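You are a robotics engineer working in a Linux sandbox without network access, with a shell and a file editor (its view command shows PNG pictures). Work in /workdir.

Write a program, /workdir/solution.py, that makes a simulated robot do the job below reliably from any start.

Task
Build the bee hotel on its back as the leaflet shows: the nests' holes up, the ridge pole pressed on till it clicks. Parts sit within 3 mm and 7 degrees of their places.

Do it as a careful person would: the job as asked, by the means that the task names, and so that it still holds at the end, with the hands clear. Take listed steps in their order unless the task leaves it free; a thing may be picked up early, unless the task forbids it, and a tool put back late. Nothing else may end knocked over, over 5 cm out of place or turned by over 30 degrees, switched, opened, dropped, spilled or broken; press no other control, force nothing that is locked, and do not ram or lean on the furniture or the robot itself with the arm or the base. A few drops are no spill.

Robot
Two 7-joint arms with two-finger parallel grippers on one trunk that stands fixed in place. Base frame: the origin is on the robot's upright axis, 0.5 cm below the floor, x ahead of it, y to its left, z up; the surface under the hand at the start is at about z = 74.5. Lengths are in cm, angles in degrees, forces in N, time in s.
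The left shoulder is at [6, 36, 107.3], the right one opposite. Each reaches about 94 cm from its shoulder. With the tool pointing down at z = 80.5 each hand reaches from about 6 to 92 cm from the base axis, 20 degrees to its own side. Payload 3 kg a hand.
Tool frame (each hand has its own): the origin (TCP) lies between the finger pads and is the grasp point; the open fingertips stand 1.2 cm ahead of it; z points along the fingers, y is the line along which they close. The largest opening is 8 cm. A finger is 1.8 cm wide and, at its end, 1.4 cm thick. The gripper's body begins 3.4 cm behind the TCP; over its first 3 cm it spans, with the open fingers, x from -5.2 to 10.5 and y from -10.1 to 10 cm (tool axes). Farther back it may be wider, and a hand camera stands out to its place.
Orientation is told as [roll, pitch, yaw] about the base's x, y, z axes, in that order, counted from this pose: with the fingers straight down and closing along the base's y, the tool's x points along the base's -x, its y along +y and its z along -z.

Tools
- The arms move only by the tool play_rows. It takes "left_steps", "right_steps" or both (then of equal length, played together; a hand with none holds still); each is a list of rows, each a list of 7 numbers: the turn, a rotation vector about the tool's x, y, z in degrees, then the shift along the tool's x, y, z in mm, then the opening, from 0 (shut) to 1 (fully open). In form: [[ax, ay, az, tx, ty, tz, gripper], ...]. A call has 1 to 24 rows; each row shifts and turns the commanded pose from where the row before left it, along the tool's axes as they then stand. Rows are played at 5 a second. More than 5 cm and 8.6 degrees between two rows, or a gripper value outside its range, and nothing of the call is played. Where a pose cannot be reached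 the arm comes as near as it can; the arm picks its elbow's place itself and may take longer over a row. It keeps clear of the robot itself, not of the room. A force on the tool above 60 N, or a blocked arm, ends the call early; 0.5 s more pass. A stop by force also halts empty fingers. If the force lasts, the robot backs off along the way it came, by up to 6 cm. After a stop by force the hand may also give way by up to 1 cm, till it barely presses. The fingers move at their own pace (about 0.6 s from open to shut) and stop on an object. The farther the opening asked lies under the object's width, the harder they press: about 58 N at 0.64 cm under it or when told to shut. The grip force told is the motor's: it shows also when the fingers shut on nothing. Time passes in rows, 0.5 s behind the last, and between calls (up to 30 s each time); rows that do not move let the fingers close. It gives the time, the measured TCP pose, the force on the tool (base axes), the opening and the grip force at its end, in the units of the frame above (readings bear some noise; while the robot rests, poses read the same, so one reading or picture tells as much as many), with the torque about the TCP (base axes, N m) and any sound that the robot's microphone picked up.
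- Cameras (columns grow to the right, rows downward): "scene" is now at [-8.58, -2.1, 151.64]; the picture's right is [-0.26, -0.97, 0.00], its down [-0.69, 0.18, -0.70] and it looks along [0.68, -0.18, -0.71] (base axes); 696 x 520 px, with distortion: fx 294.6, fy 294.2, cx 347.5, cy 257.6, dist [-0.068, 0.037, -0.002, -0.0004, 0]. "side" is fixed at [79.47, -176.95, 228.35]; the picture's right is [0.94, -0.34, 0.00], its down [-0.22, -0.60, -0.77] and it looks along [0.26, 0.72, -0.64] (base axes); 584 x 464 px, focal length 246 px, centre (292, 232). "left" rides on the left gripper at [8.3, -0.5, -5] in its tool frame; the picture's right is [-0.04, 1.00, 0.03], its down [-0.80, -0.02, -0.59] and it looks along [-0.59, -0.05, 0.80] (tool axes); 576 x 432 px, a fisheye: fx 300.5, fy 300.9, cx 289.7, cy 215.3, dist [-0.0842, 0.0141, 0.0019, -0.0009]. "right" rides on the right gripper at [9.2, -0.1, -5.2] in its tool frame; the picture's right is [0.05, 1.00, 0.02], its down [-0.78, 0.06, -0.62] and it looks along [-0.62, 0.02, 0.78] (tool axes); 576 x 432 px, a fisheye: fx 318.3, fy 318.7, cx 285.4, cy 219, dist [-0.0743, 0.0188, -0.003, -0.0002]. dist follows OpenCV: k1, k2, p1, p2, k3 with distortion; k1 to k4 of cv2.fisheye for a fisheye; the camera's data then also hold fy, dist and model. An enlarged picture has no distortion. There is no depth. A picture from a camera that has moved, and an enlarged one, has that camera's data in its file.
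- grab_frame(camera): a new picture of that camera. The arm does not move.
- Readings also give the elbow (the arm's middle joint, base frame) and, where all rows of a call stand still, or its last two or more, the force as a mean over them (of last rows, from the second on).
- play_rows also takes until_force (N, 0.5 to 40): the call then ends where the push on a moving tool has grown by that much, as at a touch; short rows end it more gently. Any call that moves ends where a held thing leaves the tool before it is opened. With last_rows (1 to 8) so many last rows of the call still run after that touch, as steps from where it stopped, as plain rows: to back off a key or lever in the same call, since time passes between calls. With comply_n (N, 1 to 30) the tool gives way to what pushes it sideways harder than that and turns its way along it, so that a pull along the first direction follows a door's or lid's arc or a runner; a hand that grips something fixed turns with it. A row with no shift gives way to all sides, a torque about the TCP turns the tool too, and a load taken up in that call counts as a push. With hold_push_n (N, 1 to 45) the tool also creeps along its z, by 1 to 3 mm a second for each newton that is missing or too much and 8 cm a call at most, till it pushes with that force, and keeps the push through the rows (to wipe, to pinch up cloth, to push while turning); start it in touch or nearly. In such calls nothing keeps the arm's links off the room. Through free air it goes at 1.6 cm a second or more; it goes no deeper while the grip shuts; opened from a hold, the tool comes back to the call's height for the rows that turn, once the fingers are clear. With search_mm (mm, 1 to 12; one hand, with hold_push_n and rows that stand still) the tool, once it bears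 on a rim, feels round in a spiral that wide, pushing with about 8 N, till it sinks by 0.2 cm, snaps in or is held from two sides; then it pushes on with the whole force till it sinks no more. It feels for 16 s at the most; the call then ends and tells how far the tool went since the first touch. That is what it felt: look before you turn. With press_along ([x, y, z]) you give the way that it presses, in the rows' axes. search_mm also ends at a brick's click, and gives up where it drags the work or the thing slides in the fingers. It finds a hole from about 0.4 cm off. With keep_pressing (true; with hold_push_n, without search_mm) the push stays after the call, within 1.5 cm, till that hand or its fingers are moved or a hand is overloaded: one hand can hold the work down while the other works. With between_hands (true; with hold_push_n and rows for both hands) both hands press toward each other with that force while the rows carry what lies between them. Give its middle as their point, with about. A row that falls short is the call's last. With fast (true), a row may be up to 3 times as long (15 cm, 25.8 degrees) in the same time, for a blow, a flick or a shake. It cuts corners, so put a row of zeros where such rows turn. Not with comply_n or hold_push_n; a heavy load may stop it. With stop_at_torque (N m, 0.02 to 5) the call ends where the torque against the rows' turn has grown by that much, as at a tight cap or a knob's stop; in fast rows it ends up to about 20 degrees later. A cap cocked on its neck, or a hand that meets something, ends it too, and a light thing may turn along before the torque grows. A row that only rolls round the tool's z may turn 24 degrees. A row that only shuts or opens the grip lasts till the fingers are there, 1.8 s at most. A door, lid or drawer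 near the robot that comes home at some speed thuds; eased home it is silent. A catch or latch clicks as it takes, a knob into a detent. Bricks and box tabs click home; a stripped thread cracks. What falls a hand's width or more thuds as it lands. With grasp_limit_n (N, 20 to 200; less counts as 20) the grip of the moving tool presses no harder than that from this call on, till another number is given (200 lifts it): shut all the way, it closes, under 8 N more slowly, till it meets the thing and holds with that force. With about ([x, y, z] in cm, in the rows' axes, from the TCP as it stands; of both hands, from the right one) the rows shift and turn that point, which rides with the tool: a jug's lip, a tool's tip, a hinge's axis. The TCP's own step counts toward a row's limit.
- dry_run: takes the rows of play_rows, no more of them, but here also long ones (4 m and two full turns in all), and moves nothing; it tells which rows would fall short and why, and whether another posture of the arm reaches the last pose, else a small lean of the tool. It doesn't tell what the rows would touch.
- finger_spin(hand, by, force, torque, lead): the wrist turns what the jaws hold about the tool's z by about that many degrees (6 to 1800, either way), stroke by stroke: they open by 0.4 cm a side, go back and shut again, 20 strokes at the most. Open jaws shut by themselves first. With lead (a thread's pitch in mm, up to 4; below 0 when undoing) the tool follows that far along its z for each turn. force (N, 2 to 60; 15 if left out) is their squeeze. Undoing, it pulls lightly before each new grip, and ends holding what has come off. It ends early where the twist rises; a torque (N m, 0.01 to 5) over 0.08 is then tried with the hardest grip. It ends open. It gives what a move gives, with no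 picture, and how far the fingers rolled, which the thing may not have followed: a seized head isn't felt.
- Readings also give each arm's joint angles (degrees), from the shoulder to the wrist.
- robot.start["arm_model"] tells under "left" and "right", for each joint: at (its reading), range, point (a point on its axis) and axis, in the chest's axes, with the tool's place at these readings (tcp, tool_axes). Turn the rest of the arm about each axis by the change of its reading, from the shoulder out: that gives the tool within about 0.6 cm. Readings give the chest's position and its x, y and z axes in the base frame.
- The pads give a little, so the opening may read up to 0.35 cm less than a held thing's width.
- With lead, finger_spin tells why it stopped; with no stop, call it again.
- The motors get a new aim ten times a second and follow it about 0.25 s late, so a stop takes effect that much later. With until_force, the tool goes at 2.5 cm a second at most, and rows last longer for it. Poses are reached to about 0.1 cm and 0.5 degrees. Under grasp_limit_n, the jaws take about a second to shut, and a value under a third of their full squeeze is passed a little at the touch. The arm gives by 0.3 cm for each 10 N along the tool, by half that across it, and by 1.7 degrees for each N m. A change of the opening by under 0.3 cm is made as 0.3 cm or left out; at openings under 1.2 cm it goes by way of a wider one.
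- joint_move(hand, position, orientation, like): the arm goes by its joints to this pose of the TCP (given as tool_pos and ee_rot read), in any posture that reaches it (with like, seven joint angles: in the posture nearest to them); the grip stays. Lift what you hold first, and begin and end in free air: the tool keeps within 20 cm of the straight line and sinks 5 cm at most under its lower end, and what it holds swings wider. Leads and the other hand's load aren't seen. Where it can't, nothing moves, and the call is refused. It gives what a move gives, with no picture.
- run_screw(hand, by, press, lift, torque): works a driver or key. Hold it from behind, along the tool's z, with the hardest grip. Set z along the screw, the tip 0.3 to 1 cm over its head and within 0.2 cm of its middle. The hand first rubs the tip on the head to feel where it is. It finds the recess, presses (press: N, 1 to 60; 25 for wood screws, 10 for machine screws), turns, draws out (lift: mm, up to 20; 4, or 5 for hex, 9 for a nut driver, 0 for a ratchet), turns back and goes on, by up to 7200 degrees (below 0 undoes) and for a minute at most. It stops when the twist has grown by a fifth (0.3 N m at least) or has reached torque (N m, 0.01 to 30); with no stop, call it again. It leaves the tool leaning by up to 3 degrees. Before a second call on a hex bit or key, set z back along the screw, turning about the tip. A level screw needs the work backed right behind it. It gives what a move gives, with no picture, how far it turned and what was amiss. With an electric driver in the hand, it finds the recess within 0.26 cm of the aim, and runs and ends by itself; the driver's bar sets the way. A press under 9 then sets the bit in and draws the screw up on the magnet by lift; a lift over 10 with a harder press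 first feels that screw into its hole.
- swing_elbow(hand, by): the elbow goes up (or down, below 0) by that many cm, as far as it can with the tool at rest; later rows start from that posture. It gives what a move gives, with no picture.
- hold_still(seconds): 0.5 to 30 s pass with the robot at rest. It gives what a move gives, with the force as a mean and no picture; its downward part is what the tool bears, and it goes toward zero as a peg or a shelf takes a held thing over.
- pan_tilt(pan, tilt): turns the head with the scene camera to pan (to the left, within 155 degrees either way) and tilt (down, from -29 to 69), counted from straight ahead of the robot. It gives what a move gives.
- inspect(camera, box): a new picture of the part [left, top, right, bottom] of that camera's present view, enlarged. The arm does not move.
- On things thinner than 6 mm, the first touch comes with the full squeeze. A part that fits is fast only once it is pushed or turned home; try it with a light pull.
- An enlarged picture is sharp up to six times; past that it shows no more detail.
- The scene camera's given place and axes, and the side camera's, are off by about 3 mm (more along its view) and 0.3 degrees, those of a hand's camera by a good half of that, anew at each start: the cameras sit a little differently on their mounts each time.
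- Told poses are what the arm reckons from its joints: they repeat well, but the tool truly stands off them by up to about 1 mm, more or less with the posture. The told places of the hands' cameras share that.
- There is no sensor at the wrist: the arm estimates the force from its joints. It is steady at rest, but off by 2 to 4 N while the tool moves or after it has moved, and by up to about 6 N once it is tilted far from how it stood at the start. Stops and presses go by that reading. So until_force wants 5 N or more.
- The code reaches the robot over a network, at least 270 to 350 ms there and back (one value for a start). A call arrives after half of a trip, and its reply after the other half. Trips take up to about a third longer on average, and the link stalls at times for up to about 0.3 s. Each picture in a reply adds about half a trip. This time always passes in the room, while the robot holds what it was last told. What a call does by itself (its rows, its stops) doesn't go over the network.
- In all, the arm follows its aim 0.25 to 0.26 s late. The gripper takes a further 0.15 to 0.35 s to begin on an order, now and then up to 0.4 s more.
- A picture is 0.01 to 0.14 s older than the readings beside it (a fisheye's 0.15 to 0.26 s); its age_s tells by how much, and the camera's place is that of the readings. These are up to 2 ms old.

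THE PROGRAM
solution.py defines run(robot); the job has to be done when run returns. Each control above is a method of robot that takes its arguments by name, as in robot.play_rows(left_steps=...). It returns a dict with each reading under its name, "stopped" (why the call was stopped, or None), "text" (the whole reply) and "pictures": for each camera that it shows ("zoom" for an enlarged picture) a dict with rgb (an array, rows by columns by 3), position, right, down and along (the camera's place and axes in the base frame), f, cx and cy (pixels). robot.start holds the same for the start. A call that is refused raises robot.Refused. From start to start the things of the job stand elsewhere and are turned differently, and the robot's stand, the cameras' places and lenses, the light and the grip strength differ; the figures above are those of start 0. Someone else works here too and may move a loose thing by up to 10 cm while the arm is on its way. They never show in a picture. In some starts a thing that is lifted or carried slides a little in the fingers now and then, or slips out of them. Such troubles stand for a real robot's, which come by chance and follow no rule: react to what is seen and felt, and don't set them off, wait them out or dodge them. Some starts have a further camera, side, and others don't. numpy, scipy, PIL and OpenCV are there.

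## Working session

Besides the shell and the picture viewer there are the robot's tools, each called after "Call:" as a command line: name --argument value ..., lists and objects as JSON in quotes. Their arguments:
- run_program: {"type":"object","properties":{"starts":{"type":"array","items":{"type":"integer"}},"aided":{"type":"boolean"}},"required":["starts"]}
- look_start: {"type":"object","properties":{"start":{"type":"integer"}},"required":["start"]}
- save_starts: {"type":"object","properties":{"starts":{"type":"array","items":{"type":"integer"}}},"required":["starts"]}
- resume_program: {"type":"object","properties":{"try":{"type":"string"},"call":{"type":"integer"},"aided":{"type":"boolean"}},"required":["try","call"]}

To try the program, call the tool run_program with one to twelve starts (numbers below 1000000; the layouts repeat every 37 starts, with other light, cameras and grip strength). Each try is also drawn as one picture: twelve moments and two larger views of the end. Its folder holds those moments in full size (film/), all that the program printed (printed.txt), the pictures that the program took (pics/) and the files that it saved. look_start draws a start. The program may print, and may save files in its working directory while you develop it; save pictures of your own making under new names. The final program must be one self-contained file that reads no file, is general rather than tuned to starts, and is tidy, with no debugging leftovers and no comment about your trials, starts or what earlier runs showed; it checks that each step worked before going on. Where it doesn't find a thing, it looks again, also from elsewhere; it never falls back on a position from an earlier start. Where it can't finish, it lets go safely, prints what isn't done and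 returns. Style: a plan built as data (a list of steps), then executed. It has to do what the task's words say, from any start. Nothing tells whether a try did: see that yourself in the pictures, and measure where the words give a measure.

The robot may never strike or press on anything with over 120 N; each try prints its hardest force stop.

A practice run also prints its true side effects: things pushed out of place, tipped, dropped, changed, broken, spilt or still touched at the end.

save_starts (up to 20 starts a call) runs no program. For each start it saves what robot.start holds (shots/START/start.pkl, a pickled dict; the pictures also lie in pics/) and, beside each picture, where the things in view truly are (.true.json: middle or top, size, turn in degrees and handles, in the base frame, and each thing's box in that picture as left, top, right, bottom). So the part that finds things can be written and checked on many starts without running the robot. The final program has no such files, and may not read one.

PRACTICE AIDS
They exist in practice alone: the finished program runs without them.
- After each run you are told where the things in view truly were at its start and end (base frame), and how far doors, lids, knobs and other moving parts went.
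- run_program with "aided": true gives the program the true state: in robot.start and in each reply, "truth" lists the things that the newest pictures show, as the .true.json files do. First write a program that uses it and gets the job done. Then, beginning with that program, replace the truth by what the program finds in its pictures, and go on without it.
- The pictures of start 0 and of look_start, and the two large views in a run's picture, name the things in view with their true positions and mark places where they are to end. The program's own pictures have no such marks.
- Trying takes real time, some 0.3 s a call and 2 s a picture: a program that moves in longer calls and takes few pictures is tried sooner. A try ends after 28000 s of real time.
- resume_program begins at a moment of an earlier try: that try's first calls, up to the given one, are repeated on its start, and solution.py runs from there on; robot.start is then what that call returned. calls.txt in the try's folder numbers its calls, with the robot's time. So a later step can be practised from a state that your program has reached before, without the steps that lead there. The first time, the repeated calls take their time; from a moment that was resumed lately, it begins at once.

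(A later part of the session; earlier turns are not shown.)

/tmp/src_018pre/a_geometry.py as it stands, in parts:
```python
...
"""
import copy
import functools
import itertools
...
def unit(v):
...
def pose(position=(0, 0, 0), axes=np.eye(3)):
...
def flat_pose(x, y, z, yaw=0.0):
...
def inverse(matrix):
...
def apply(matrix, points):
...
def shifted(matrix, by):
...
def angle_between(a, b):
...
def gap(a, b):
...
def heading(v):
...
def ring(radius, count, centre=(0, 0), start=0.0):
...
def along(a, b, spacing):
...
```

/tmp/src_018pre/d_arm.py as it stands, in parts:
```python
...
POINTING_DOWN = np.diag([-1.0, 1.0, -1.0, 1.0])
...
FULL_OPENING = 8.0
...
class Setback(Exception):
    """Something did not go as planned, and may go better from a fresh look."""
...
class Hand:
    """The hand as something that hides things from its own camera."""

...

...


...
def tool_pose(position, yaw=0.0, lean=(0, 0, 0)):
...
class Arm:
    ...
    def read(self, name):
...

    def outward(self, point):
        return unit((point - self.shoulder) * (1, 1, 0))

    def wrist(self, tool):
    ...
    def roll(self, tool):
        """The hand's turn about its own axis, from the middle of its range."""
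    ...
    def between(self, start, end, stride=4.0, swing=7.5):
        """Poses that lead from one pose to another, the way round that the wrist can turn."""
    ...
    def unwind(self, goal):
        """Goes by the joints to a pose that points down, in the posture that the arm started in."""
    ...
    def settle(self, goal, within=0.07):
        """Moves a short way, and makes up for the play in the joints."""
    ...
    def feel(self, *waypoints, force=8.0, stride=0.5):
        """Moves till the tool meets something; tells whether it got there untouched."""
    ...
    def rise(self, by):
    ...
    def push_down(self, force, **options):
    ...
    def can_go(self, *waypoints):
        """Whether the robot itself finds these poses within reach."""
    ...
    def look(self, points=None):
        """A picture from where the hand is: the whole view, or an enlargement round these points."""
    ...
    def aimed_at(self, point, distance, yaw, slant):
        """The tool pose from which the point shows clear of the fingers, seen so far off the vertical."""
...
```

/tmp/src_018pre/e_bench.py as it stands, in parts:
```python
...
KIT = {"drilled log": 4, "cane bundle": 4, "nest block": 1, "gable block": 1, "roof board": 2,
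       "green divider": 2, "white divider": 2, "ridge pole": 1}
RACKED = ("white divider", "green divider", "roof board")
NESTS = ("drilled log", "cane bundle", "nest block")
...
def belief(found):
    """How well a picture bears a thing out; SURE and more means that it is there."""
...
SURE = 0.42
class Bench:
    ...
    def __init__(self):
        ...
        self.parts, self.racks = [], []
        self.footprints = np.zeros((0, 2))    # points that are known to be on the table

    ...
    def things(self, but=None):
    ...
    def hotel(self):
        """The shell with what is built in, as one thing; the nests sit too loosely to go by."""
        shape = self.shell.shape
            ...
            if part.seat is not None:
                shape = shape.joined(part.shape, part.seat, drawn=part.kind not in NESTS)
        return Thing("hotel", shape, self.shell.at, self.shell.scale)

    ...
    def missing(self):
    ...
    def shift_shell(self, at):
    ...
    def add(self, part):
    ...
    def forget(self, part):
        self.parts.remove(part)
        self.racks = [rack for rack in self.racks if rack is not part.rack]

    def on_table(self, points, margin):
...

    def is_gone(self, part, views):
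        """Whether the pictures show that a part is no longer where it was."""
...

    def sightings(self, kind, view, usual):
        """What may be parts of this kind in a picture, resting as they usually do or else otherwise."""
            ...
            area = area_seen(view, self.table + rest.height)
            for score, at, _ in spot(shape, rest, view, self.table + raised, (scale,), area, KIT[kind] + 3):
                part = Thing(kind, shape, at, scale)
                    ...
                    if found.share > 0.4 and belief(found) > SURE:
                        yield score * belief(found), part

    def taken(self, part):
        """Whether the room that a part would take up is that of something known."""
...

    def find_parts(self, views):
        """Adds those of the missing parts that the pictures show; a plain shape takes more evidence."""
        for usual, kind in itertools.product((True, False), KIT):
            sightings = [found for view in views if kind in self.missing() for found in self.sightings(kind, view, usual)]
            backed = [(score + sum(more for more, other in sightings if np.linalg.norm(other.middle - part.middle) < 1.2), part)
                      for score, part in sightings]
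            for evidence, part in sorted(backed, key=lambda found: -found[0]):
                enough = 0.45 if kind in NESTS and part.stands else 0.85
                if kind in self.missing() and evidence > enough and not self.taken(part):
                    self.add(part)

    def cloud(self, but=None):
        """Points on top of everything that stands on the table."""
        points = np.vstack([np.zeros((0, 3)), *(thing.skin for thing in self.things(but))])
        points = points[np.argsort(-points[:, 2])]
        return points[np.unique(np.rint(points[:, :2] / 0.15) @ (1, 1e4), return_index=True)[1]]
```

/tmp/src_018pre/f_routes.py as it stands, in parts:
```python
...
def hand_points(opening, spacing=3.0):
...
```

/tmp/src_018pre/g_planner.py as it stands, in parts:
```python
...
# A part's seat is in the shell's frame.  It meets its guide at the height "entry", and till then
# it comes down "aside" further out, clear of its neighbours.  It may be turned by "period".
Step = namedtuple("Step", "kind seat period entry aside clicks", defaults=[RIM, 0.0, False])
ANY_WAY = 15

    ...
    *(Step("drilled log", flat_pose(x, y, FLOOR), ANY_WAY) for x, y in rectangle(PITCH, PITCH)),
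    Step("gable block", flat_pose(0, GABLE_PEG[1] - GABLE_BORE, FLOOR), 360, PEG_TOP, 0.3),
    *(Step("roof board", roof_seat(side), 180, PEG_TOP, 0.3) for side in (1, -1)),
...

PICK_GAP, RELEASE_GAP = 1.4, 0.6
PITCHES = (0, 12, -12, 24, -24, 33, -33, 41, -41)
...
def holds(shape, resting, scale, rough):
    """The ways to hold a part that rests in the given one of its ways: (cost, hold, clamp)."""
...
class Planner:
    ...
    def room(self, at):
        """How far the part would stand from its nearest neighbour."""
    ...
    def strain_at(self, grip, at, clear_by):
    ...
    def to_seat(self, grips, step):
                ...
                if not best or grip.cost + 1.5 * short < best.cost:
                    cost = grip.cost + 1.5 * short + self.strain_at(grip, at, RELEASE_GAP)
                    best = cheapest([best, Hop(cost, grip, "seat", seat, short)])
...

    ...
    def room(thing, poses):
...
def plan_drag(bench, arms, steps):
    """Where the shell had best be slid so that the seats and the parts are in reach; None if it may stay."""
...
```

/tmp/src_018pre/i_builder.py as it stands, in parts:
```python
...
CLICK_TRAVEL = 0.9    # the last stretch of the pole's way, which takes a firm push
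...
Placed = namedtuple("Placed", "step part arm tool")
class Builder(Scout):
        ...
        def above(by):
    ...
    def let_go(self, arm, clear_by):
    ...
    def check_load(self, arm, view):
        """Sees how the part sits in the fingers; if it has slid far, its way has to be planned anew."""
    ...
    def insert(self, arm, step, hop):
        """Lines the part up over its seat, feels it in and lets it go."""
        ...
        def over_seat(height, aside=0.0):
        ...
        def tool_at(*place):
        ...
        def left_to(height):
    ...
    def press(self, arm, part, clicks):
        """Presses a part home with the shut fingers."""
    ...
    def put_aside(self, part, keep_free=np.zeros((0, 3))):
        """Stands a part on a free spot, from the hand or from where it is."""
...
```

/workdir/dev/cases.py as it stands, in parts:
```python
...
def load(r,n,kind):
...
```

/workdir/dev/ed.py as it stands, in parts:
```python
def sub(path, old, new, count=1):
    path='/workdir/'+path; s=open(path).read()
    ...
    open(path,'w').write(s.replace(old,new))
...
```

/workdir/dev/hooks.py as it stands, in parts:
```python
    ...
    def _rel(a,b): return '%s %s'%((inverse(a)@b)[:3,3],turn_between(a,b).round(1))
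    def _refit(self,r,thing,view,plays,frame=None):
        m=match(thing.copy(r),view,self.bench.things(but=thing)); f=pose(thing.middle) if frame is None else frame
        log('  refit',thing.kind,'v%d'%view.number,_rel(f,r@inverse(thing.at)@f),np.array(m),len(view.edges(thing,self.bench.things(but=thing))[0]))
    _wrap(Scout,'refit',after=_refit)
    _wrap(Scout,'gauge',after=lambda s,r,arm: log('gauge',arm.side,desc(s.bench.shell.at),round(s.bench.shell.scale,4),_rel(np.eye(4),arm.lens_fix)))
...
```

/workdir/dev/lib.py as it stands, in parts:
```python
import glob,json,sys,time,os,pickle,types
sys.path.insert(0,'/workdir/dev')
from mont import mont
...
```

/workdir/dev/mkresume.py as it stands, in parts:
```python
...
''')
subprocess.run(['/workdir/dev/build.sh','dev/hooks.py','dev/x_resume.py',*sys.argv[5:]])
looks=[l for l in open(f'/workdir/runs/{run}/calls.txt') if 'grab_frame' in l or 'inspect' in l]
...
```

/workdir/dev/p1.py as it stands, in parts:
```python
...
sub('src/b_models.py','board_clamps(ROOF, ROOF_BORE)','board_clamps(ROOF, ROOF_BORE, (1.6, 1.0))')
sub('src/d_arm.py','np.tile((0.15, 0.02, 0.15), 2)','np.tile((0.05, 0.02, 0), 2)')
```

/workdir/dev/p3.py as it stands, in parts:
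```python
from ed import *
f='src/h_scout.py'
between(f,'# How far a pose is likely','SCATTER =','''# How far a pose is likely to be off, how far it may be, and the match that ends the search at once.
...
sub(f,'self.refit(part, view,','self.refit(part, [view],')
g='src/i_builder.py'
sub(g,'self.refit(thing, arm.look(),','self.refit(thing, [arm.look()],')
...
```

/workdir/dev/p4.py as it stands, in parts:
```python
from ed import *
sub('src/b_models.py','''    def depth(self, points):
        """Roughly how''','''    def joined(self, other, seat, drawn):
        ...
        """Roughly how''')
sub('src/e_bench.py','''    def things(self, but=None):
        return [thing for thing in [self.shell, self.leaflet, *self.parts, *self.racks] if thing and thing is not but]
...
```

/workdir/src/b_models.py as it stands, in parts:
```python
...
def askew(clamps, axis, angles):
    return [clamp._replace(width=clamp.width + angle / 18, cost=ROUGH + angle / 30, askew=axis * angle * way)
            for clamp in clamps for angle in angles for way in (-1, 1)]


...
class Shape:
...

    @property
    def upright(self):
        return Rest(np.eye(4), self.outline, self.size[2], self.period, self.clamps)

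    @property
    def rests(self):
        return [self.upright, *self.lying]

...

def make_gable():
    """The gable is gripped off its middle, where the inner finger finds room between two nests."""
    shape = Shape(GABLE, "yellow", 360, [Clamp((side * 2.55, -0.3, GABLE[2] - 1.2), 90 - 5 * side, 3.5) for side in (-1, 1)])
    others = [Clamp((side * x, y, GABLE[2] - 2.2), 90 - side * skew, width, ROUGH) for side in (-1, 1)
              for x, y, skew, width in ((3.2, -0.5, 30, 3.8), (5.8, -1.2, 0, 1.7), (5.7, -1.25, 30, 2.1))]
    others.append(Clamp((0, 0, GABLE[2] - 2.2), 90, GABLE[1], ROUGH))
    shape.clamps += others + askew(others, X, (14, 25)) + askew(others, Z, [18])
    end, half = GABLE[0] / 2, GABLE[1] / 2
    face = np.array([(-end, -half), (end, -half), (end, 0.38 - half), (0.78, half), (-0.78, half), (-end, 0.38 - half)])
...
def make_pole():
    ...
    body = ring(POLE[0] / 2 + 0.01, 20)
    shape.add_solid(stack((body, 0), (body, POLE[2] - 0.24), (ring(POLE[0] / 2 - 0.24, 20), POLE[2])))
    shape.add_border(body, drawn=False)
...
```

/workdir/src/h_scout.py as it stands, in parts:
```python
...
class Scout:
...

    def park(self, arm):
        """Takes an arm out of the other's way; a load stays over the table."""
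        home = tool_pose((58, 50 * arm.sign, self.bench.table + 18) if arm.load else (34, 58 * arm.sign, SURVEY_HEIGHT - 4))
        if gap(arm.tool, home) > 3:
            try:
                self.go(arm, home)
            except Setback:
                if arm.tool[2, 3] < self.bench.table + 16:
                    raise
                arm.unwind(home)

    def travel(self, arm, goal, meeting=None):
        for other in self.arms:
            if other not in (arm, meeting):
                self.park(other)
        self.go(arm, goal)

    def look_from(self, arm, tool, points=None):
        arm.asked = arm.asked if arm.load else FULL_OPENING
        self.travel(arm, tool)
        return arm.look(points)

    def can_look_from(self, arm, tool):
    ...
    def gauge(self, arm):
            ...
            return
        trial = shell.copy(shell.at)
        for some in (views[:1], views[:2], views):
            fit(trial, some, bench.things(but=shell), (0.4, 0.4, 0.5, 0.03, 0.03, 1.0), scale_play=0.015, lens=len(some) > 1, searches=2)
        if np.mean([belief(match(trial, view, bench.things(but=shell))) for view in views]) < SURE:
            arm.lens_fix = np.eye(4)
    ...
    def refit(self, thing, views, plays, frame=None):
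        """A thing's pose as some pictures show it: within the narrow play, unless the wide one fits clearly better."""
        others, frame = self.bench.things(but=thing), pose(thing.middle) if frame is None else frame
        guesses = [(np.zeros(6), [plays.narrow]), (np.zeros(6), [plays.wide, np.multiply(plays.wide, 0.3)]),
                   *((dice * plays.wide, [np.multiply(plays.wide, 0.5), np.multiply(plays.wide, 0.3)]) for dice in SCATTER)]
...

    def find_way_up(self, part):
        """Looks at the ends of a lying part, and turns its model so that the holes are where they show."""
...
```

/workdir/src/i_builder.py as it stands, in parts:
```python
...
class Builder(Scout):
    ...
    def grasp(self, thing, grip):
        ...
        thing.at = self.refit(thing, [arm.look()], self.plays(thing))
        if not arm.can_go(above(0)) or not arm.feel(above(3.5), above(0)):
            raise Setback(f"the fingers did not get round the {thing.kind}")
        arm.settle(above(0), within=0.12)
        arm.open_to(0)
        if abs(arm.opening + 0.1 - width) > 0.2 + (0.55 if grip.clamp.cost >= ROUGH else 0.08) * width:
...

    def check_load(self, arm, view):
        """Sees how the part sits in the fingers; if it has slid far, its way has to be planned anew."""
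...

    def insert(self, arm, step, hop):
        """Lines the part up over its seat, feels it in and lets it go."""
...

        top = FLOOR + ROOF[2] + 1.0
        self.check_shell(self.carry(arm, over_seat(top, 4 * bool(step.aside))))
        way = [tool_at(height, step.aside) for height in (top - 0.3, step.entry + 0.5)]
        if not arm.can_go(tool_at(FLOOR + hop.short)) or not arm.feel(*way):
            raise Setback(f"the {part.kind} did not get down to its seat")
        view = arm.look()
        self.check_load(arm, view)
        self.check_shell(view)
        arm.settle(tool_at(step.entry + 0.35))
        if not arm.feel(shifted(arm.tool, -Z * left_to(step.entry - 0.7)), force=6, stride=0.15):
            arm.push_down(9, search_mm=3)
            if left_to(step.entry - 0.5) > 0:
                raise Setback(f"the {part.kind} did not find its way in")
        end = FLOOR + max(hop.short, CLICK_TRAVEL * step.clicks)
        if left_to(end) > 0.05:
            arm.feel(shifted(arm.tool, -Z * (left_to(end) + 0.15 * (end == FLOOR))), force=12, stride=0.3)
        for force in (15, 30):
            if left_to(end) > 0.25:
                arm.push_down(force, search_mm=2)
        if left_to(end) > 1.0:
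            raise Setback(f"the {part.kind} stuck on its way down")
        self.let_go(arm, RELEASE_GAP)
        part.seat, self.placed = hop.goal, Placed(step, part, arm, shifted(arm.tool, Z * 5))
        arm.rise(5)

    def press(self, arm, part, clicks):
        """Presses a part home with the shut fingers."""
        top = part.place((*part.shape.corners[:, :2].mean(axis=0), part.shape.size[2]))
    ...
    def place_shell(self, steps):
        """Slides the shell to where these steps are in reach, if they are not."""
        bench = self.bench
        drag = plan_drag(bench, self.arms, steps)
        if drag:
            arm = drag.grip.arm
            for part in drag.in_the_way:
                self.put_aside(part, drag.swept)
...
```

```bash
cd /workdir && cat > /tmp/e2.py <<'EOF'
import sys; sys.path.insert(0,'/workdir/dev')
from ed import *
M='src/b_models.py'
between(M,'def make_gable():','    end, half = GABLE[0] / 2','''def make_gable():
    """Only the gable's middle has parallel faces; its slopes tend to squeeze it out of the jaws."""
    shape = Shape(GABLE, "yellow", 360, [Clamp((0, 0, GABLE[2] - 1.4), 90, GABLE[1])])
    deep = [Clamp((0, 0, GABLE[2] - 2.0), 90, GABLE[1], ROUGH)]
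    slopes = [Clamp((side * x, y, GABLE[2] - 2.2), 90 - side * 15, width, ROUGH + 3)
              for side in (-1, 1) for x, y, width in ((3.0, -0.5, 3.3), (5.7, -1.25, 1.8))]
    shape.clamps += slopes + askew(deep + slopes, X, (14, 25)) + askew(deep, Z, (12, 24)) + askew(slopes, Z, (15, 30))
''')
sub(M,'cost=ROUGH + angle / 30','cost=max(clamp.cost, ROUGH) + angle / 30')
sub(M,'(ring(POLE[0] / 2 - 0.24, 20), POLE[2])))','''(ring(POLE[0] / 2 - 0.24, 20), POLE[2])),
                    lambda p, d: np.abs(p[:, 2] - POLE[2] + 0.24) > 0.01)''')

E='src/e_bench.py'
sub(E,'as one thing; the nests sit too loosely to go by.','as one thing; the nests and the roof sit too loosely to go by.')
sub(E,'drawn=part.kind not in NESTS','drawn=part.kind not in (*NESTS, "roof board")')

P='src/g_planner.py'
sub(P,'''It may be turned by "period".
Step = namedtuple("Step", "kind seat period entry aside clicks", defaults=[RIM, 0.0, False])''','''It may be turned by "period".
# Where it is "snug", a finger has to nudge a nest aside, and the jaws open as little as they can.
Step = namedtuple("Step", "kind seat period entry aside snug clicks", defaults=[RIM, 0.0, False, False])''')
sub(P,'360, PEG_TOP, 0.3),','360, PEG_TOP, 0.5, snug=True),')
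sub(P,'PICK_GAP, RELEASE_GAP = 1.4, 0.6','PICK_GAP, RELEASE_GAP, SNUG_GAP = 1.4, 0.6, 0.35')
sub(P,'self.strain_at(grip, at, RELEASE_GAP)','self.strain_at(grip, at, -SNUG_GAP if step.snug else RELEASE_GAP)')

A='src/d_arm.py'
sub(A,'''    def outward(self, point):''','''    @property
    def wound_up(self):
        """Whether the elbow has wandered so far round that the joints may run out of room."""
        angles = self.read("joint angles")
        return abs(angles[0]) > 100 or abs(angles[2]) > 60

    def outward(self, point):''')
sub(A,'"""The hand as something that hides things from its own camera."""','"""The hand as something that hides things from a camera."""')

H='src/h_scout.py'
between(H,'    def park(self, arm):','    def look_from(','''    def park(self, arm):
        """Takes an arm out of the other's way, and unwinds it; a load stays over the table."""
        height = self.bench.table + (32 if arm.wound_up else 18)
        home = tool_pose((52, 50 * arm.sign, height) if arm.load else (34, 58 * arm.sign, SURVEY_HEIGHT - 4))
        try:
            if gap(arm.tool, home) > 3:
                self.go(arm, home)
        except Setback as trouble:
            if isinstance(trouble, Lost) or arm.tool[2, 3] < self.bench.table + 16:
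                raise
        if arm.wound_up or gap(arm.tool, home) > 3:
            arm.unwind(home)

    def travel(self, arm, goal, meeting=None):
        for other in self.arms:
            if other not in (arm, meeting):
                self.park(other)
        if arm.wound_up and not arm.load:
            self.park(arm)
        self.go(arm, goal)

''')
sub(H,'''        trial = shell.copy(shell.at)
        for some in (views[:1], views[:2], views):
            fit(trial, some, bench.things(but=shell), (0.4, 0.4, 0.5, 0.03, 0.03, 1.0), scale_play=0.015, lens=len(some) > 1, searches=2)
''','''        trial, doubt = shell.copy(shell.at), 0.15 if any(other.gauged for other in self.arms) else 1.0
        for some in (views[:1], views[:2], views):
            fit(trial, some, bench.things(but=shell), (0.4, 0.4, 0.5 * doubt, 0.03, 0.03, 1.0),
                scale_play=0.015 * doubt, lens=len(some) > 1, searches=2)
''')
sub(H,'''        others, frame = self.bench.things(but=thing), pose(thing.middle) if frame is None else frame
''','''        others = self.bench.things(but=thing) + [Hand(arm.tool, arm.opening) for arm in self.arms if arm.load]
        frame = pose(thing.middle) if frame is None else frame
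''')
sub(H,'''    def find_way_up(self, part):''','''    def call_witness(self, holder):
        """Brings the other hand to where it sees a held board from the side; the holder's camera sees it edge on."""
        part, arm = holder.load, next(arm for arm in self.arms if arm is not holder)
        if part.kind not in RACKED or arm.load:
            return None
        limb = cKDTree(np.vstack([apply(holder.tool, hand_points(0.0)), along(holder.wrist(holder.tool), holder.read("elbow"), 3)]))
        screens, options = [Hand(holder.tool, holder.opening), *self.bench.things(but=part)], []
        for distance, yaw, slant in itertools.product((38, 46), range(20, 161, 10), (52, 64)):
            tool = arm.aimed_at(part.middle - 4 * Z, distance, -yaw * arm.sign, slant)
            if ((tool[1, 3] - part.middle[1]) * arm.sign > 8 and self.can_look_from(arm, tool)
                    and limb.query(apply(tool, hand_points(FULL_OPENING)))[0].min() > 10):
                view = arm.sight.moved_to(tool)
                worth = view.sees(part.skin[::5], screens).mean() * abs(unit(view.eye - part.middle) @ part.at[:3, 1])
                options.append((worth - abs(arm.roll(tool)) / 600 - distance / 200, tool))
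        for _, tool in sorted(options, key=lambda option: -option[0])[:12:2]:
            if arm.can_go(tool):
                arm.asked = FULL_OPENING
                self.go(arm, tool)
                return arm
        return None

    def side_view(self, witness, part):
        """The witness's picture of a part over the shell, lined up by the shell."""
        hotel = self.bench.hotel()
        view = witness.look(np.vstack([part.skin, hotel.skin]))
        return view.moved_to(hotel.at @ inverse(self.refit(hotel, [view], SHELL_PLAYS)) @ view.tool)

    def find_way_up(self, part):''')

B='src/i_builder.py'
sub(B,'''        if not arm.can_go(above(0)) or not arm.feel(above(3.5), above(0)):
            raise Setback(f"the fingers did not get round the {thing.kind}")
        arm.settle(above(0), within=0.12)
''','''        if arm.can_go(above(0)) and arm.feel(above(3.5), above(0)):
            arm.settle(above(0), within=0.12)
        if gap(arm.tool, above(0)) > 0.4:
            raise Setback(f"the fingers did not get round the {thing.kind}")
''')
between(B,'    def check_load(self, arm, view):','    def insert(self','''    def sits_as_known(self, arm, views):
        """Sees how the load sits in the fingers; if it has slid far, its way has to be planned anew."""
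        part, before = arm.load, arm.grip.hold
        part.at = self.refit(part, views, IN_FINGERS, arm.tool)
        arm.grip = arm.grip._replace(hold=inverse(arm.tool) @ part.at)
        return gap(inverse(before), inverse(arm.grip.hold)) < 0.45 and angle_between(before, arm.grip.hold) < 4

    def check_shell(self, view):
        """Sees where the shell is now, if enough of it shows."""
        bench, shell = self.bench, self.bench.shell
        bench.shift_shell(flat_pose(*shell.at[:3, 3], heading(shell.at[:3, 0])))
        hotel = bench.hotel()
        if len(view.edges(hotel, bench.things(but=hotel)).points) > 110:
            hotel.at = shifted(hotel.at, Z * (bench.table - hotel.at[2, 3]))
            bench.shift_shell(self.refit(hotel, [view], SHELL_PLAYS))

    def line_up(self, arm, witness):
        """Looks at the load and the shell under it; tells whether the planned way still holds."""
        views = [arm.look()]
        self.check_shell(views[0])
        if witness:
            views.append(self.side_view(witness, arm.load))
        return self.sits_as_known(arm, views)

    def carry(self, arm, goal):
        for _ in range(2):
            self.travel(arm, goal @ inverse(arm.grip.hold))
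            if self.sits_as_known(arm, [arm.look()]):
                break

    def set_down(self, arm, goal):
        self.carry(arm, shifted(goal, Z * 2))
        arm.settle(shifted(goal @ inverse(arm.grip.hold), Z * 1.5), within=0.15)
        arm.feel(shifted(goal @ inverse(arm.grip.hold), -Z * 0.15), force=6, stride=0.2)
        self.let_go(arm, PICK_GAP)
        arm.rise(4)

''')
between(B,'        top = FLOOR + ROOF[2] + 1.0','    def press(self','''        top = FLOOR + ROOF[2] + 1.0
        self.travel(arm, tool_at(top, 4 * bool(step.aside)))
        witness = self.call_witness(arm)
        if not self.line_up(arm, witness):
            return
        way = [tool_at(height, step.aside) for height in (top - 0.3, step.entry + 0.5)]
        if not arm.can_go(tool_at(FLOOR + hop.short)) or not arm.feel(*way):
            raise Setback(f"the {part.kind} did not get down to its seat")
        if not self.line_up(arm, witness):
            return
        arm.settle(tool_at(step.entry + 0.35))
        if not arm.feel(shifted(arm.tool, -Z * left_to(step.entry - 0.7)), force=6, stride=0.15):
            arm.push_down(9, search_mm=3)
            if left_to(step.entry - 0.5) > 0 or angle_between(part.at, over_seat(FLOOR)) > 2.5:
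                raise Setback(f"the {part.kind} did not find its way in")
        end = FLOOR + max(hop.short, CLICK_TRAVEL * step.clicks)
        for force, within in ((12, 0.05), (25, 0.4)):
            if left_to(end) > within:
                arm.feel(shifted(arm.tool, -Z * (left_to(end) + 0.15 * (end == FLOOR))), force=force, stride=0.3)
        if left_to(end) > 1.0:
            raise Setback(f"the {part.kind} stuck on its way down")
        self.let_go(arm, SNUG_GAP if step.snug else RELEASE_GAP)
        part.seat, part.at = hop.goal, over_seat(FLOOR)
        self.placed = Placed(step, part, arm, shifted(arm.tool, Z * 5))
        arm.rise(5)

''')
sub(B,'''        bench = self.bench
        drag = plan_drag(''','''        bench = self.bench
        for arm in self.arms:
            if arm.load:
                self.put_aside(arm.load)
        drag = plan_drag(''')

K='dev/hooks.py'
between(K,'    def _refit(self,r','    _wrap(Scout,\'refit\'','''    def _refit(self,r,thing,views,plays,frame=None):
        o=self.bench.things(but=thing)+[Hand(a.tool,a.opening) for a in self.arms if a.load]; f=pose(thing.middle) if frame is None else frame
        log('  refit',thing.kind,'v%d'%views[0].number,_rel(f,r@inverse(thing.at)@f),*[('%s %d'%(np.array(match(thing.copy(r),v,o)),len(v.edges(thing.copy(r),o).points))) for v in views])
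    _wrap(Scout,'call_witness',after=lambda s,r,h: h.load.kind in RACKED and log('  witness',r and (desc(r.tool@POINTING_DOWN),r.read('joint angles'))))
    _wrap(Arm,'unwind',before=lambda s,g: log('  unwind',s.side,s.read('joint angles')),after=lambda s,r,g: log('   ->',s.read('joint angles')))
''')
EOF
python3 /tmp/e2.py && dev/build.sh dev/hooks.py && cat dev/t10.py && ls runs/L
```

```text
2007 solution.py
from lib import *
from t8 import simulate
from plot import plan
ims=[]
for f in sys.argv[1:]:
    st,fx=pickle.load(open(f'/workdir/runs/{f}/bench.pkl','rb')); B=loadbench(st); arms=[OffArm('left'),OffArm('right')]
    B.footprints=np.vstack([B.footprints,B.shell.place(B.shell.shape.corners)[:,:2]])
    t0=time.time(); d=plan_drag(B,arms,PLAN); t1=time.time()-t0
    ims.append(plan(B,[B.shell.copy(d.way[-1]).skin] if d else [],f))
    msg=''
    if d:
        msg='%s %.0f %s %s'%((d.way[-1]-B.shell.at)[:2,3],turn_between(B.shell.at,d.way[-1])[2],d.grip.arm.side,[p.kind[:4] for p in d.in_the_way])
        for p in d.in_the_way:
            P=Planner(B,arms,p,d.swept); h=P.to_table(P.grips(p.at),cheapest)
            if h: p.at=h.goal
            else: msg+=' STUCK'
        B.shift_shell(d.way[-1])
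    print(f,'%.0fs'%t1,msg,'|',simulate(B,False),flush=True)
mont(ims,'/workdir/pics/m.png',3,500)
0
1
10
11
12
13
14
15
16
17
18
19
2
20
21
22
23
24
25
26
27
28
29
3
30
31
32
33
34
35
36
4
5
6
7
8
9
```

```bash
cd /workdir && cat > /tmp/e3.py <<'EOF'
import sys; sys.path.insert(0,'/workdir/dev')
from ed import *
sub('src/b_models.py','((3.0, -0.5, 3.3), (5.7, -1.25, 1.8))','((3.0, -0.75, 3.2), (5.7, -1.45, 1.7))')
H='src/h_scout.py'
between(H,'        for _, tool in sorted(options','    def find_way_up','''        for _, tool in sorted(options, key=lambda option: -option[0])[:12:2]:
            with contextlib.suppress(Setback):
                if arm.can_go(tool):
                    self.go(arm, tool)
                    return arm
        self.park(arm)
        return None

    def side_view(self, witness, part):
        """The witness's picture of a part over the shell, lined up by the shell."""
        hotel = self.bench.hotel()
        view = witness.look(np.vstack([part.skin, hotel.skin]))
        return view.moved_to(hotel.at @ inverse(self.refit(hotel, [view], SHELL_PLAYS)) @ view.tool)

''')
sub('src/i_builder.py','''        if witness:
            views.append(self.side_view(witness, arm.load))
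''','''        if witness:
            with contextlib.suppress(Lost):
                views.append(self.side_view(witness, arm.load))
''')
sub('src/a_geometry.py','import copy\n','import contextlib\nimport copy\n')
EOF
python3 /tmp/e3.py && dev/build.sh dev/hooks.py && cd dev && cat t8.py && (python3 t10.py $(seq -f 'L/%g' 0 2 36) > /tmp/a.txt 2>&1 & python3 t10.py $(seq -f 'L/%g' 1 2 35) > /tmp/b.txt 2>&1; wait); cat /tmp/a.txt /tmp/b.txt | cut -c1-220
```

```text
2010 solution.py
from lib import *
def simulate(B,verbose=True):
    arms=[OffArm('left'),OffArm('right')]; out=[]
    for p in B.parts: p.known_way_up=True
    for step in PLAN:
        held=None
        for n in range(6):
            t0=time.time()
            if held: hop=Planner(B,arms,part).next_hop(step,held)
            else: part,hop=next_move(B,arms,step)
            if not hop: out.append(step.kind+':FAIL(%s)'%[len(Planner(B,arms,p).grips(p.at)) for p in B.loose(step.kind)]); break
            a=hop.grip.arm; tl=part.at@inverse(hop.grip.hold)
            if verbose: print('%-14s'%part.kind,part.middle,hop.to,a.side,'cost %.1f short %.2f pitch %.0f'%(hop.cost,hop.short,np.degrees(np.arcsin(tl[2,0]))),hop.grip.clamp.askew,desc(hop.goal),'%.1fs'%(time.time()-t0))
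            if hop.cost>2.5 or hop.to!='seat': out.append('%s%s%.0f%s'%(part.kind[:2],a.side[0].upper() if hop.to=='seat' else '>'+hop.to[0],hop.cost,'~'*int(hop.grip.clamp.cost>=ROUGH)))
            if hop.to=='seat': part.seat=hop.goal; B.shift_shell(B.shell.at); break
            part.at=hop.goal; held=hop.next and hop.next._replace(cost=0)
    return ' '.join(out)
if __name__=='__main__':
  for f in sys.argv[1:]:
    st,fx=pickle.load(open(f'/workdir/runs/{f}/bench.pkl','rb')); print(f,simulate(loadbench(st),len(sys.argv)==2))
Still running in the background as job /tmp/bash_jobs.1000/9e1c73862928 (pid 5785).
```

```bash
cat /tmp/a.txt /tmp/b.txt | cut -c1-220; cd /workdir; ls runs/017_start155 | grep -v '^v[0-9]'; head -c 1500 runs/017_start155/log.txt; ls -d runs/0*/ | while read d; do [ -f $d/v011.pkl ] && [ -f $d/bench.pkl ] && echo -n "$d "; done
```

```text
L/0 8s  | ga>t11 gaR5 ri>h2
L/2 29s [-8.  0.] 0 right ['dril'] | caR4 ga>t13 gaR5 ri>t14~ ri>h1
L/4 11s  | gaL5 ri>h6 riR4
L/6 38s [-10.   0.] 15 left ['dril'] | drR10 gaL5 ri>h7 riR4
L/8 49s [-10.   0.] 0 left ['dril', 'dril'] | ga>t18~ gaR5 ri>t7 ri>h1
L/10 45s [-10.   6.] 0 right ['nest'] | ga>t18~ gaR5 ridge pole:FAIL([0])
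L/12 21s [-14.   4.] 0 right ['cane'] | gaL5 ri>h1
L/14 62s [-4. -4.] -45 right ['cane'] | neR3 caR5 ga>t19~ gaR5 ridge pole:FAIL([0])
L/16 14s  | drR3 gaL6 ri>t6 ri>h1
L/18 35s [-10. -12.] 75 right ['dril'] | neR5 drR4 gaL6 ri>h1
L/20 20s [-14.   4.] 0 right ['cane'] | gaL5 ri>h2
L/22 16s [-14.   0.] 0 right ['cane'] | gaL5 ri>h0
L/24 20s [-10.   2.] 0 left [] | gaL5 ri>h4
L/26 56s [-14.   0.] -105 right ['cane', 'ridg'] | gaL5 ri>h1
L/28 17s  | ga>t11 gaR5 ri>t7 ri>h1
L/1 39s  | whR6 neR3 ga>t22~ gaR7 ro>t5 roof board:FAIL([60]) ri>t25~ ri>h8
L/3 83s [-10.   2.] -60 right ['dril', 'ridg'] | gable block:FAIL([175]) ri>t6 ri>h0
L/5 29s [-6.  0.] 0 left [] | drR4 gaL5 ri>t7 ri>h1
L/7 24s [-4.  2.] 45 right [] | ga>t14 gaL5 ri>h1
L/9 44s  | ga>t10 gaR5 ri>t15~ ri>h2
L/11 52s [-10.   4.] 60 right ['cane'] | drR4 drR7 ga>t22~ gaR5 ri>h1
L/13 30s [-4. -4.] 75 right ['cane', 'cane'] | drR8 ga>t16~ gaR5 ri>h2
L/15 30s [-2.  4.] 60 right [] | drR3 gaL5 ri>t13~ ri>h0
L/17 23s [-6. -2.] 30 left [] | ga>t10 gaL5 ri>h1
L/19 26s [-2.  0.] 105 right [] | gaR6 ri>h2
L/21 51s  | gaR5 ri>t18 ri>h10 ri>t6
bench.pkl
calls.txt
film
film.png
log.txt
pics
printed.txt
solution.py
[ 102|  86] gauge right (64.57 -11.84 73.27|yaw -92.4 tilt 0.1) 0.995 [-0.1  -0.19 -0.1 ] [ 0.  -0.1 -0. ]
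[ 202|  86] survey done; missing {}
[ 256|  86] drag ('(64.57 -11.84 73.27|yaw -92.4 tilt 0.1)', '(58.57 -9.84 73.27|yaw -62.4 tilt 0.1)', 'right', [])
[ 279| 125]   refit shell v25 [ 0.09  0.06 -0.01] [0.  0.  0.1] [0.82 0.98 0.92] 246
[ 281| 130]     play r 12 {'until_force': 8.0} (64.43 -19.31 78.22|yaw -2.8 tilt 0.2) F [-0.1 -0.4 -1.4] open 2.55  
[ 281| 130]     settled [-0.08 -0.08  0.03] [ 0.2 -0.2  0.4]
[ 283| 132]     play r 0  (64.40 -19.31 78.23|yaw -2.5 tilt 0.2) F [-0.9 -0.9 -1.5] open 1.19  
[ 288| 135]     play r 5 {'until_force': 25} (62.01 -16.46 78.19|yaw 27.2 tilt 0.1) F [-0.9  0.1 -1.2] open 1.19  
[ 288| 135]   let go at (0.00 0.00 0.00|yaw -0.0 tilt 0.0) F [-0.9  0.1 -1.2]
[ 289| 137]     play r 0  (62.04 -16.44 78.22|yaw 27.2 tilt 0.1) F [-2.4  0.2 -1.3] open 2.68  
[ 293| 140]   refit shell v26 [ 0.06  0.08 -0.03] [ 0.   0.  -0.1] [0.85 1.   0.98] 357
[ 333| 179] gauge left (58.58 -9.95 73.19|yaw -62.8 tilt 0.0) 0.9928 [0.12 0.07 0.  ] [ 0.1 -0.1  0.3]
[ 333| 179] STEP [0] white divider
[ 333| 179]   hop [64.87 27.42 76.27] ('seat', 'left', 'cost 0.0 short 0.00', 'pitch -0', '(0.00 2.40 1.40|yaw 0.0 tilt 0.0)')
[ 343| 191]   refit white divider v35 [ 0.08  0.16 -0.01] [-1.6  0.  -0.1] [0.97 1.   1.  ] 98
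[ 346| 195]     play l 12 {'until_force': 8.0} (64.93 27.57 77.81|yaw 8.0 tilt 1.6) F [0.5 0.4 2.6] open 2.02  
[ 346| 195]     settled [ 0.03 -0runs/010_start75/ runs/010_start76/ runs/010_start77/ runs/011_start76/ runs/012_start106/ runs/012_start78/ runs/012_start88/ runs/013_start78/ runs/013_start88/ runs/014_start115/ runs/014_start131/ runs/014_start133/ runs/015_start115/ runs/016_start115/ runs/017_start148/ runs/017_start150/ runs/017_start151/ runs/017_start153/ runs/017_start155/ runs/017_start158/ 
```

```bash
cd /workdir && cat > dev/t27.py <<'EOF'
# find_parts on the logged survey views, against the truth
from lib import *
for r in sys.argv[1:]:
    f='/workdir/runs/'+r; st,fx=pickle.load(open(f+'/bench.pkl','rb'))
    vs,arms=loadviews(f,range(2,16)); vs=[v for v in vs if v.picture.get('model')!='fisheye'][:10]
    for h in arms: arms[h].lens_fix=fx[h]
    B=loadbench(st); old=B.parts; B.parts=[]; B.racks=[]; t0=time.time(); B.find_parts(vs)
    new=[p for p in B.parts if not any(o.kind==p.kind and np.linalg.norm(o.middle-p.middle)<1 for o in old)]
    gone=[p for p in old if not any(o.kind==p.kind and np.linalg.norm(o.middle-p.middle)<1 for o in B.parts)]
    print(r,len(vs),'%.0fs'%(time.time()-t0),B.missing(),'new',[(p.kind,p.middle) for p in new],'gone',[(p.kind,p.middle) for p in gone],flush=True)
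EOF
cat > /tmp/e4.py <<'EOF'
import sys; sys.path.insert(0,'/workdir/dev')
from ed import *
E='src/e_bench.py'
between(E,'    def is_gone(','    def sightings(','''    def beliefs(self, part, views):
        """How well each of the pictures that should show a part bears it out."""
        others = [*self.things(but=part), *filter(None, [part.rack])]
        for view in views:
            if view.frames(view.project(part.middle)) and match(part, view, others).share > 0.4:
                trial = part.copy(part.at)
                fit(trial, [view], others, STANDING if part.kind not in RACKED else LOOSELY)
                yield belief(match(trial, view, others))

    def is_gone(self, part, views):
        return max(self.beliefs(part, views), default=1) < SURE

''')
sub(E,'area, KIT[kind] + 3):','area, 12 if shape.colour == "white" else KIT[kind] + 3):')
sub(E,'yield score * belief(found), part','yield score * belief(found), part, view')
between(E,'    def find_parts(','    def cloud(','''    def find_parts(self, views):
        """Adds those of the missing parts that the pictures agree on."""
        for usual, kind in itertools.product((True, False), KIT):
            sightings = [found for view in views if kind in self.missing() for found in self.sightings(kind, view, usual)]
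            rated = []
            for score, part, view in sorted(sightings, key=lambda found: -found[0]):
                if all(np.linalg.norm(other.middle - part.middle) > 1.2 for _, other in rated):
                    beliefs = list(self.beliefs(part, [other for other in views if other is not view]))
                    doubt = sum(np.linalg.norm(place - part.middle) < 3 for place in self.let_downs)
                    print('  ',kind,part.middle,'%.2f'%score,np.array(beliefs))
                    rated.append((score + (sum(beliefs) + 0.4) / (len(beliefs) + 1) - 0.2 * doubt, part))
            for evidence, part in sorted(rated, key=lambda found: -found[0]):
                if kind in self.missing() and evidence > 0.8 and not self.taken(part):
                    self.add(part)

''')
sub(E,'''        self.footprints = np.zeros((0, 2)) ''','''        self.let_downs = []                   # places where a part seemed to be, and was not
        self.footprints = np.zeros((0, 2)) ''')
sub(E,'''        self.parts.remove(part)
''','''        self.parts.remove(part)
        self.let_downs.append(part.middle)
''')
EOF
sleep 120; cat /tmp/bash_jobs.1000/9e1c73862928/rc; tail -n 5 /tmp/a.txt | cut -c1-200; tail -n 7 /tmp/b.txt | cut -c1-200
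```

```text
L/28 17s  | ga>t11 gaR5 ri>t7 ri>h1
L/30 65s  | gable block:FAIL([129]) ri>t9 ri>h0
L/32 28s  | caR4 gaL5 ri>t19~ ri>h4
L/34 16s [-6.  4.] -30 left [] | gaL5 ri>h2
L/36 38s [-10.   0.] -15 right ['cane'] | drR4 ga>t11 gaL5 ri>t10 ri>h1
L/17 23s [-6. -2.] 30 left [] | ga>t10 gaL5 ri>h1
L/19 26s [-2.  0.] 105 right [] | gaR6 ri>h2
L/21 51s  | gaR5 ri>t18 ri>h10 ri>t6
L/23 62s [-14. -10.] 75 right ['dril'] | ga>t22~ gaL5 ri>t7 ri>h1
L/25 16s [-8. -2.] 0 left [] | drR4 gaL4 ri>h2
L/27 23s [0. 8.] 120 right [] | ga>t14 gaR5 ri>h3
L/29 34s  | dr>t10 neR8 drL4 ga>t10 gaL5 ri>t7 ri>h2cat: /tmp/bash_jobs.1000/9e1c73862928/rc: No such file or directory
```

```bash
cd /workdir; while [ ! -f /tmp/bash_jobs.1000/9e1c73862928/rc ]; do sleep 5; done; tail -n 3 /tmp/b.txt | cut -c1-200; python3 /tmp/e4.py; cd dev; (python3 t27.py 017_start155 > /tmp/a.txt 2>&1 & python3 t27.py 017_start153 > /tmp/b.txt 2>&1; wait); cut -c1-130 /tmp/a.txt; tail -1 /tmp/b.txt
```

```text
L/31 33s [-6. -6.] 45 right ['nest'] | drR3 drR7 gaL6 ri>t7 ri>h0
L/33 33s [-12.  -2.] 0 right ['dril'] | gaL5 ri>t7 ri>h0
L/35 18s  | ga>t18~ gaR5 ri>h1
   drilled log [ 82.79 -29.01  76.46] 0.69 [0.88 0.81 0.73 0.72 0.76]
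   drilled log [ 60.82 -42.88  76.46] 0.67 [0.55 0.76 0.82 0.71]
   drilled log [ 55.39 -54.54  76.47] 0.57 [0.54 0.66]
   drilled log [ 58.61 -31.03  76.46] 0.55 [0.53 0.58 0.4  0.6 ]
   cane bundle [ 70.18 -31.8   76.46] 0.71 [0.39 0.74 0.82 0.68]
   cane bundle [ 71.43 -37.82  76.46] 0.58 [0.8  0.82 0.32 0.57]
   cane bundle [ 67.04 -52.84  76.46] 0.48 [0.14 0.8 ]
   cane bundle [ 82.9  -43.41  76.46] 0.47 [0.41 0.44 0.57 0.28]
   nest block [ 55.52 -35.98  76.47] 0.60 [0.9  0.76 0.72 0.83]
   gable block [79.7  11.79 75.48] 0.70 [0.82 0.93 0.91 0.92 0.89 0.88]
   roof board [63.88 13.77 77.81] 0.77 [0.84 0.9  0.76]
   roof board [65.47  9.16 77.81] 0.67 [0.87 0.9  0.85 0.84]
   roof board [61.32 12.96 77.81] 0.20 [0.26 0.61 0.24]
   roof board [65.37  7.94 77.81] 0.16 [0.12 0.35 0.17 0.2 ]
   green divider [65.61 23.55 76.26] 0.69 [0.81 0.7  0.85 0.81 0.78]
   green divider [63.92 35.27 76.27] 0.66 [0.81 0.91 0.82 0.92]
   green divider [62.38 35.07 76.26] 0.54 [0.44 0.59 0.49 0.53]
   green divider [69.58 36.05 76.26] 0.22 [0.31 0.28 0.3  0.33]
   green divider [71.77 24.46 76.26] 0.19 [0.26 0.26 0.29 0.48 0.21]
   green divider [60.09 34.78 76.26] 0.16 [0.33 0.37 0.62 0.43]
   white divider [52.2  59.12 76.26] 0.65 [0.18 0.03]
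   white divider [64.96 27.54 76.28] 0.64 [0.91 0.92 0.81 0.9 ]
   white divider [ 39.96 -45.07  76.26] 0.63 [0.06]
   white divider [64.5  31.32 76.29] 0.57 [0.87 0.7  0.83 0.92]
   white divider [40.18 -1.88 76.26] 0.47 [0.05]
   white divider [ 39.92 -29.2   76.26] 0.44 [0.2]
   white divider [43.19 33.74 76.26] 0.38 [0.18 0.03]
   white divider [ 39.87 -14.76  76.26] 0.34 [0.03]
   white divider [39.8  -9.2  76.26] 0.30 [0.01 0.09]
   white divider [ 39.67 -22.19  76.26] 0.29 [0.27]
   white divider [ 38.86 -10.58  76.26] 0.29 [0.11 0.05]
   white divider [ 39.61 -52.42  76.26] 0.27 [0.1]
   white divider [ 35.78 -56.62  76.26] 0.25 [0.19]
   white divider [ 40.27 -37.8   76.26] 0.23 [0.05 0.05]
   ridge pole [54.39 20.63 74.38] 0.88 [0.92 0.92 0.95]
   ridge pole [ 40.3  -55.79  74.39] 0.21 [0.1]
   ridge pole [ 47.24 -18.46  74.37] 0.21 [0.17 0.02]
   ridge pole [70.32 69.43 74.37] 0.18 [0.1  0.12]
   ridge pole [52.05 24.23 74.38] 0.18 [0.33 0.27]
017_start155 10 58s {} new [('white divider', array([64.5 , 31.32, 76.29]))] gone [('white divider', array([52.21, 59.12, 76.26]))
017_start153 10 58s {} new [] gone []
```

```bash
cd /workdir; cat > /tmp/e5.py <<'EOF'
import sys; sys.path.insert(0,'/workdir/dev')
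from ed import *
E='src/e_bench.py'
sub(E,'''                    print('  ',kind,part.middle,'%.2f'%score,np.array(beliefs))\n''','')
sub(E,'- 0.2 * doubt','- 0.15 * doubt')
sub(E,'''                if kind in self.missing() and evidence > 0.8 and''','''                enough = 0.65 if kind in NESTS and part.stands else 0.95
                if kind in self.missing() and evidence > enough and''')
sub(E,'that the pictures agree on."""','that the pictures agree on; a plain shape takes more evidence."""')
EOF
python3 /tmp/e5.py; dev/build.sh dev/hooks.py; cd dev; cat plot.py; cat > t28.py <<'EOF'
from lib import *
from plot import plan
ims=[]
for f in sys.argv[1:]:
    st,fx=pickle.load(open(f'/workdir/runs/{f}/bench.pkl','rb')); B=loadbench(st); ims.append(plan(B,[],f))
mont(ims,'/workdir/pics/m.png',3,600)
EOF
python3 t28.py L/1 L/3 L/10 L/14 L/21 L/30
```

```text
2018 solution.py
from lib import *
COL={'red':(220,40,40),'green':(30,160,60),'blue':(40,80,220),'yellow':(230,200,0),'straw':(190,180,90),'wood':(150,100,50),'white':(130,130,130)}
def plan(B,extra=(),title=''):
    k=4; im=np.full((100*k,160*k,3),255,np.uint8); P=lambda p:(int((75-p[1])*k),int((125-p[0])*k))
    for s in (1,-1):
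        for r in (77,89): cv2.circle(im,P((6,36*s)),r*k,(200,200,255),1)
    for t in B.things():
        for p in t.skin: cv2.circle(im,P(p),0,COL[t.shape.colour] if t.kind!='rack' else (230,210,190),-1)
    for t in B.parts:
        for p in t.skin: cv2.circle(im,P(p),0,COL[t.shape.colour],-1)
    for pts in extra: cv2.polylines(im,[cv2.convexHull(np.array([P(p) for p in pts]))],True,(0,0,0),1)
    cv2.putText(im,title,(5,20),0,.6,(0,0,0),1); return im
if __name__=='__main__':
    mont([plan(loadbench(pickle.load(open(f'/workdir/runs/{f}/bench.pkl','rb'))[0]),title=f) for f in sys.argv[1:]],'/workdir/pics/m.png',2,640)
```

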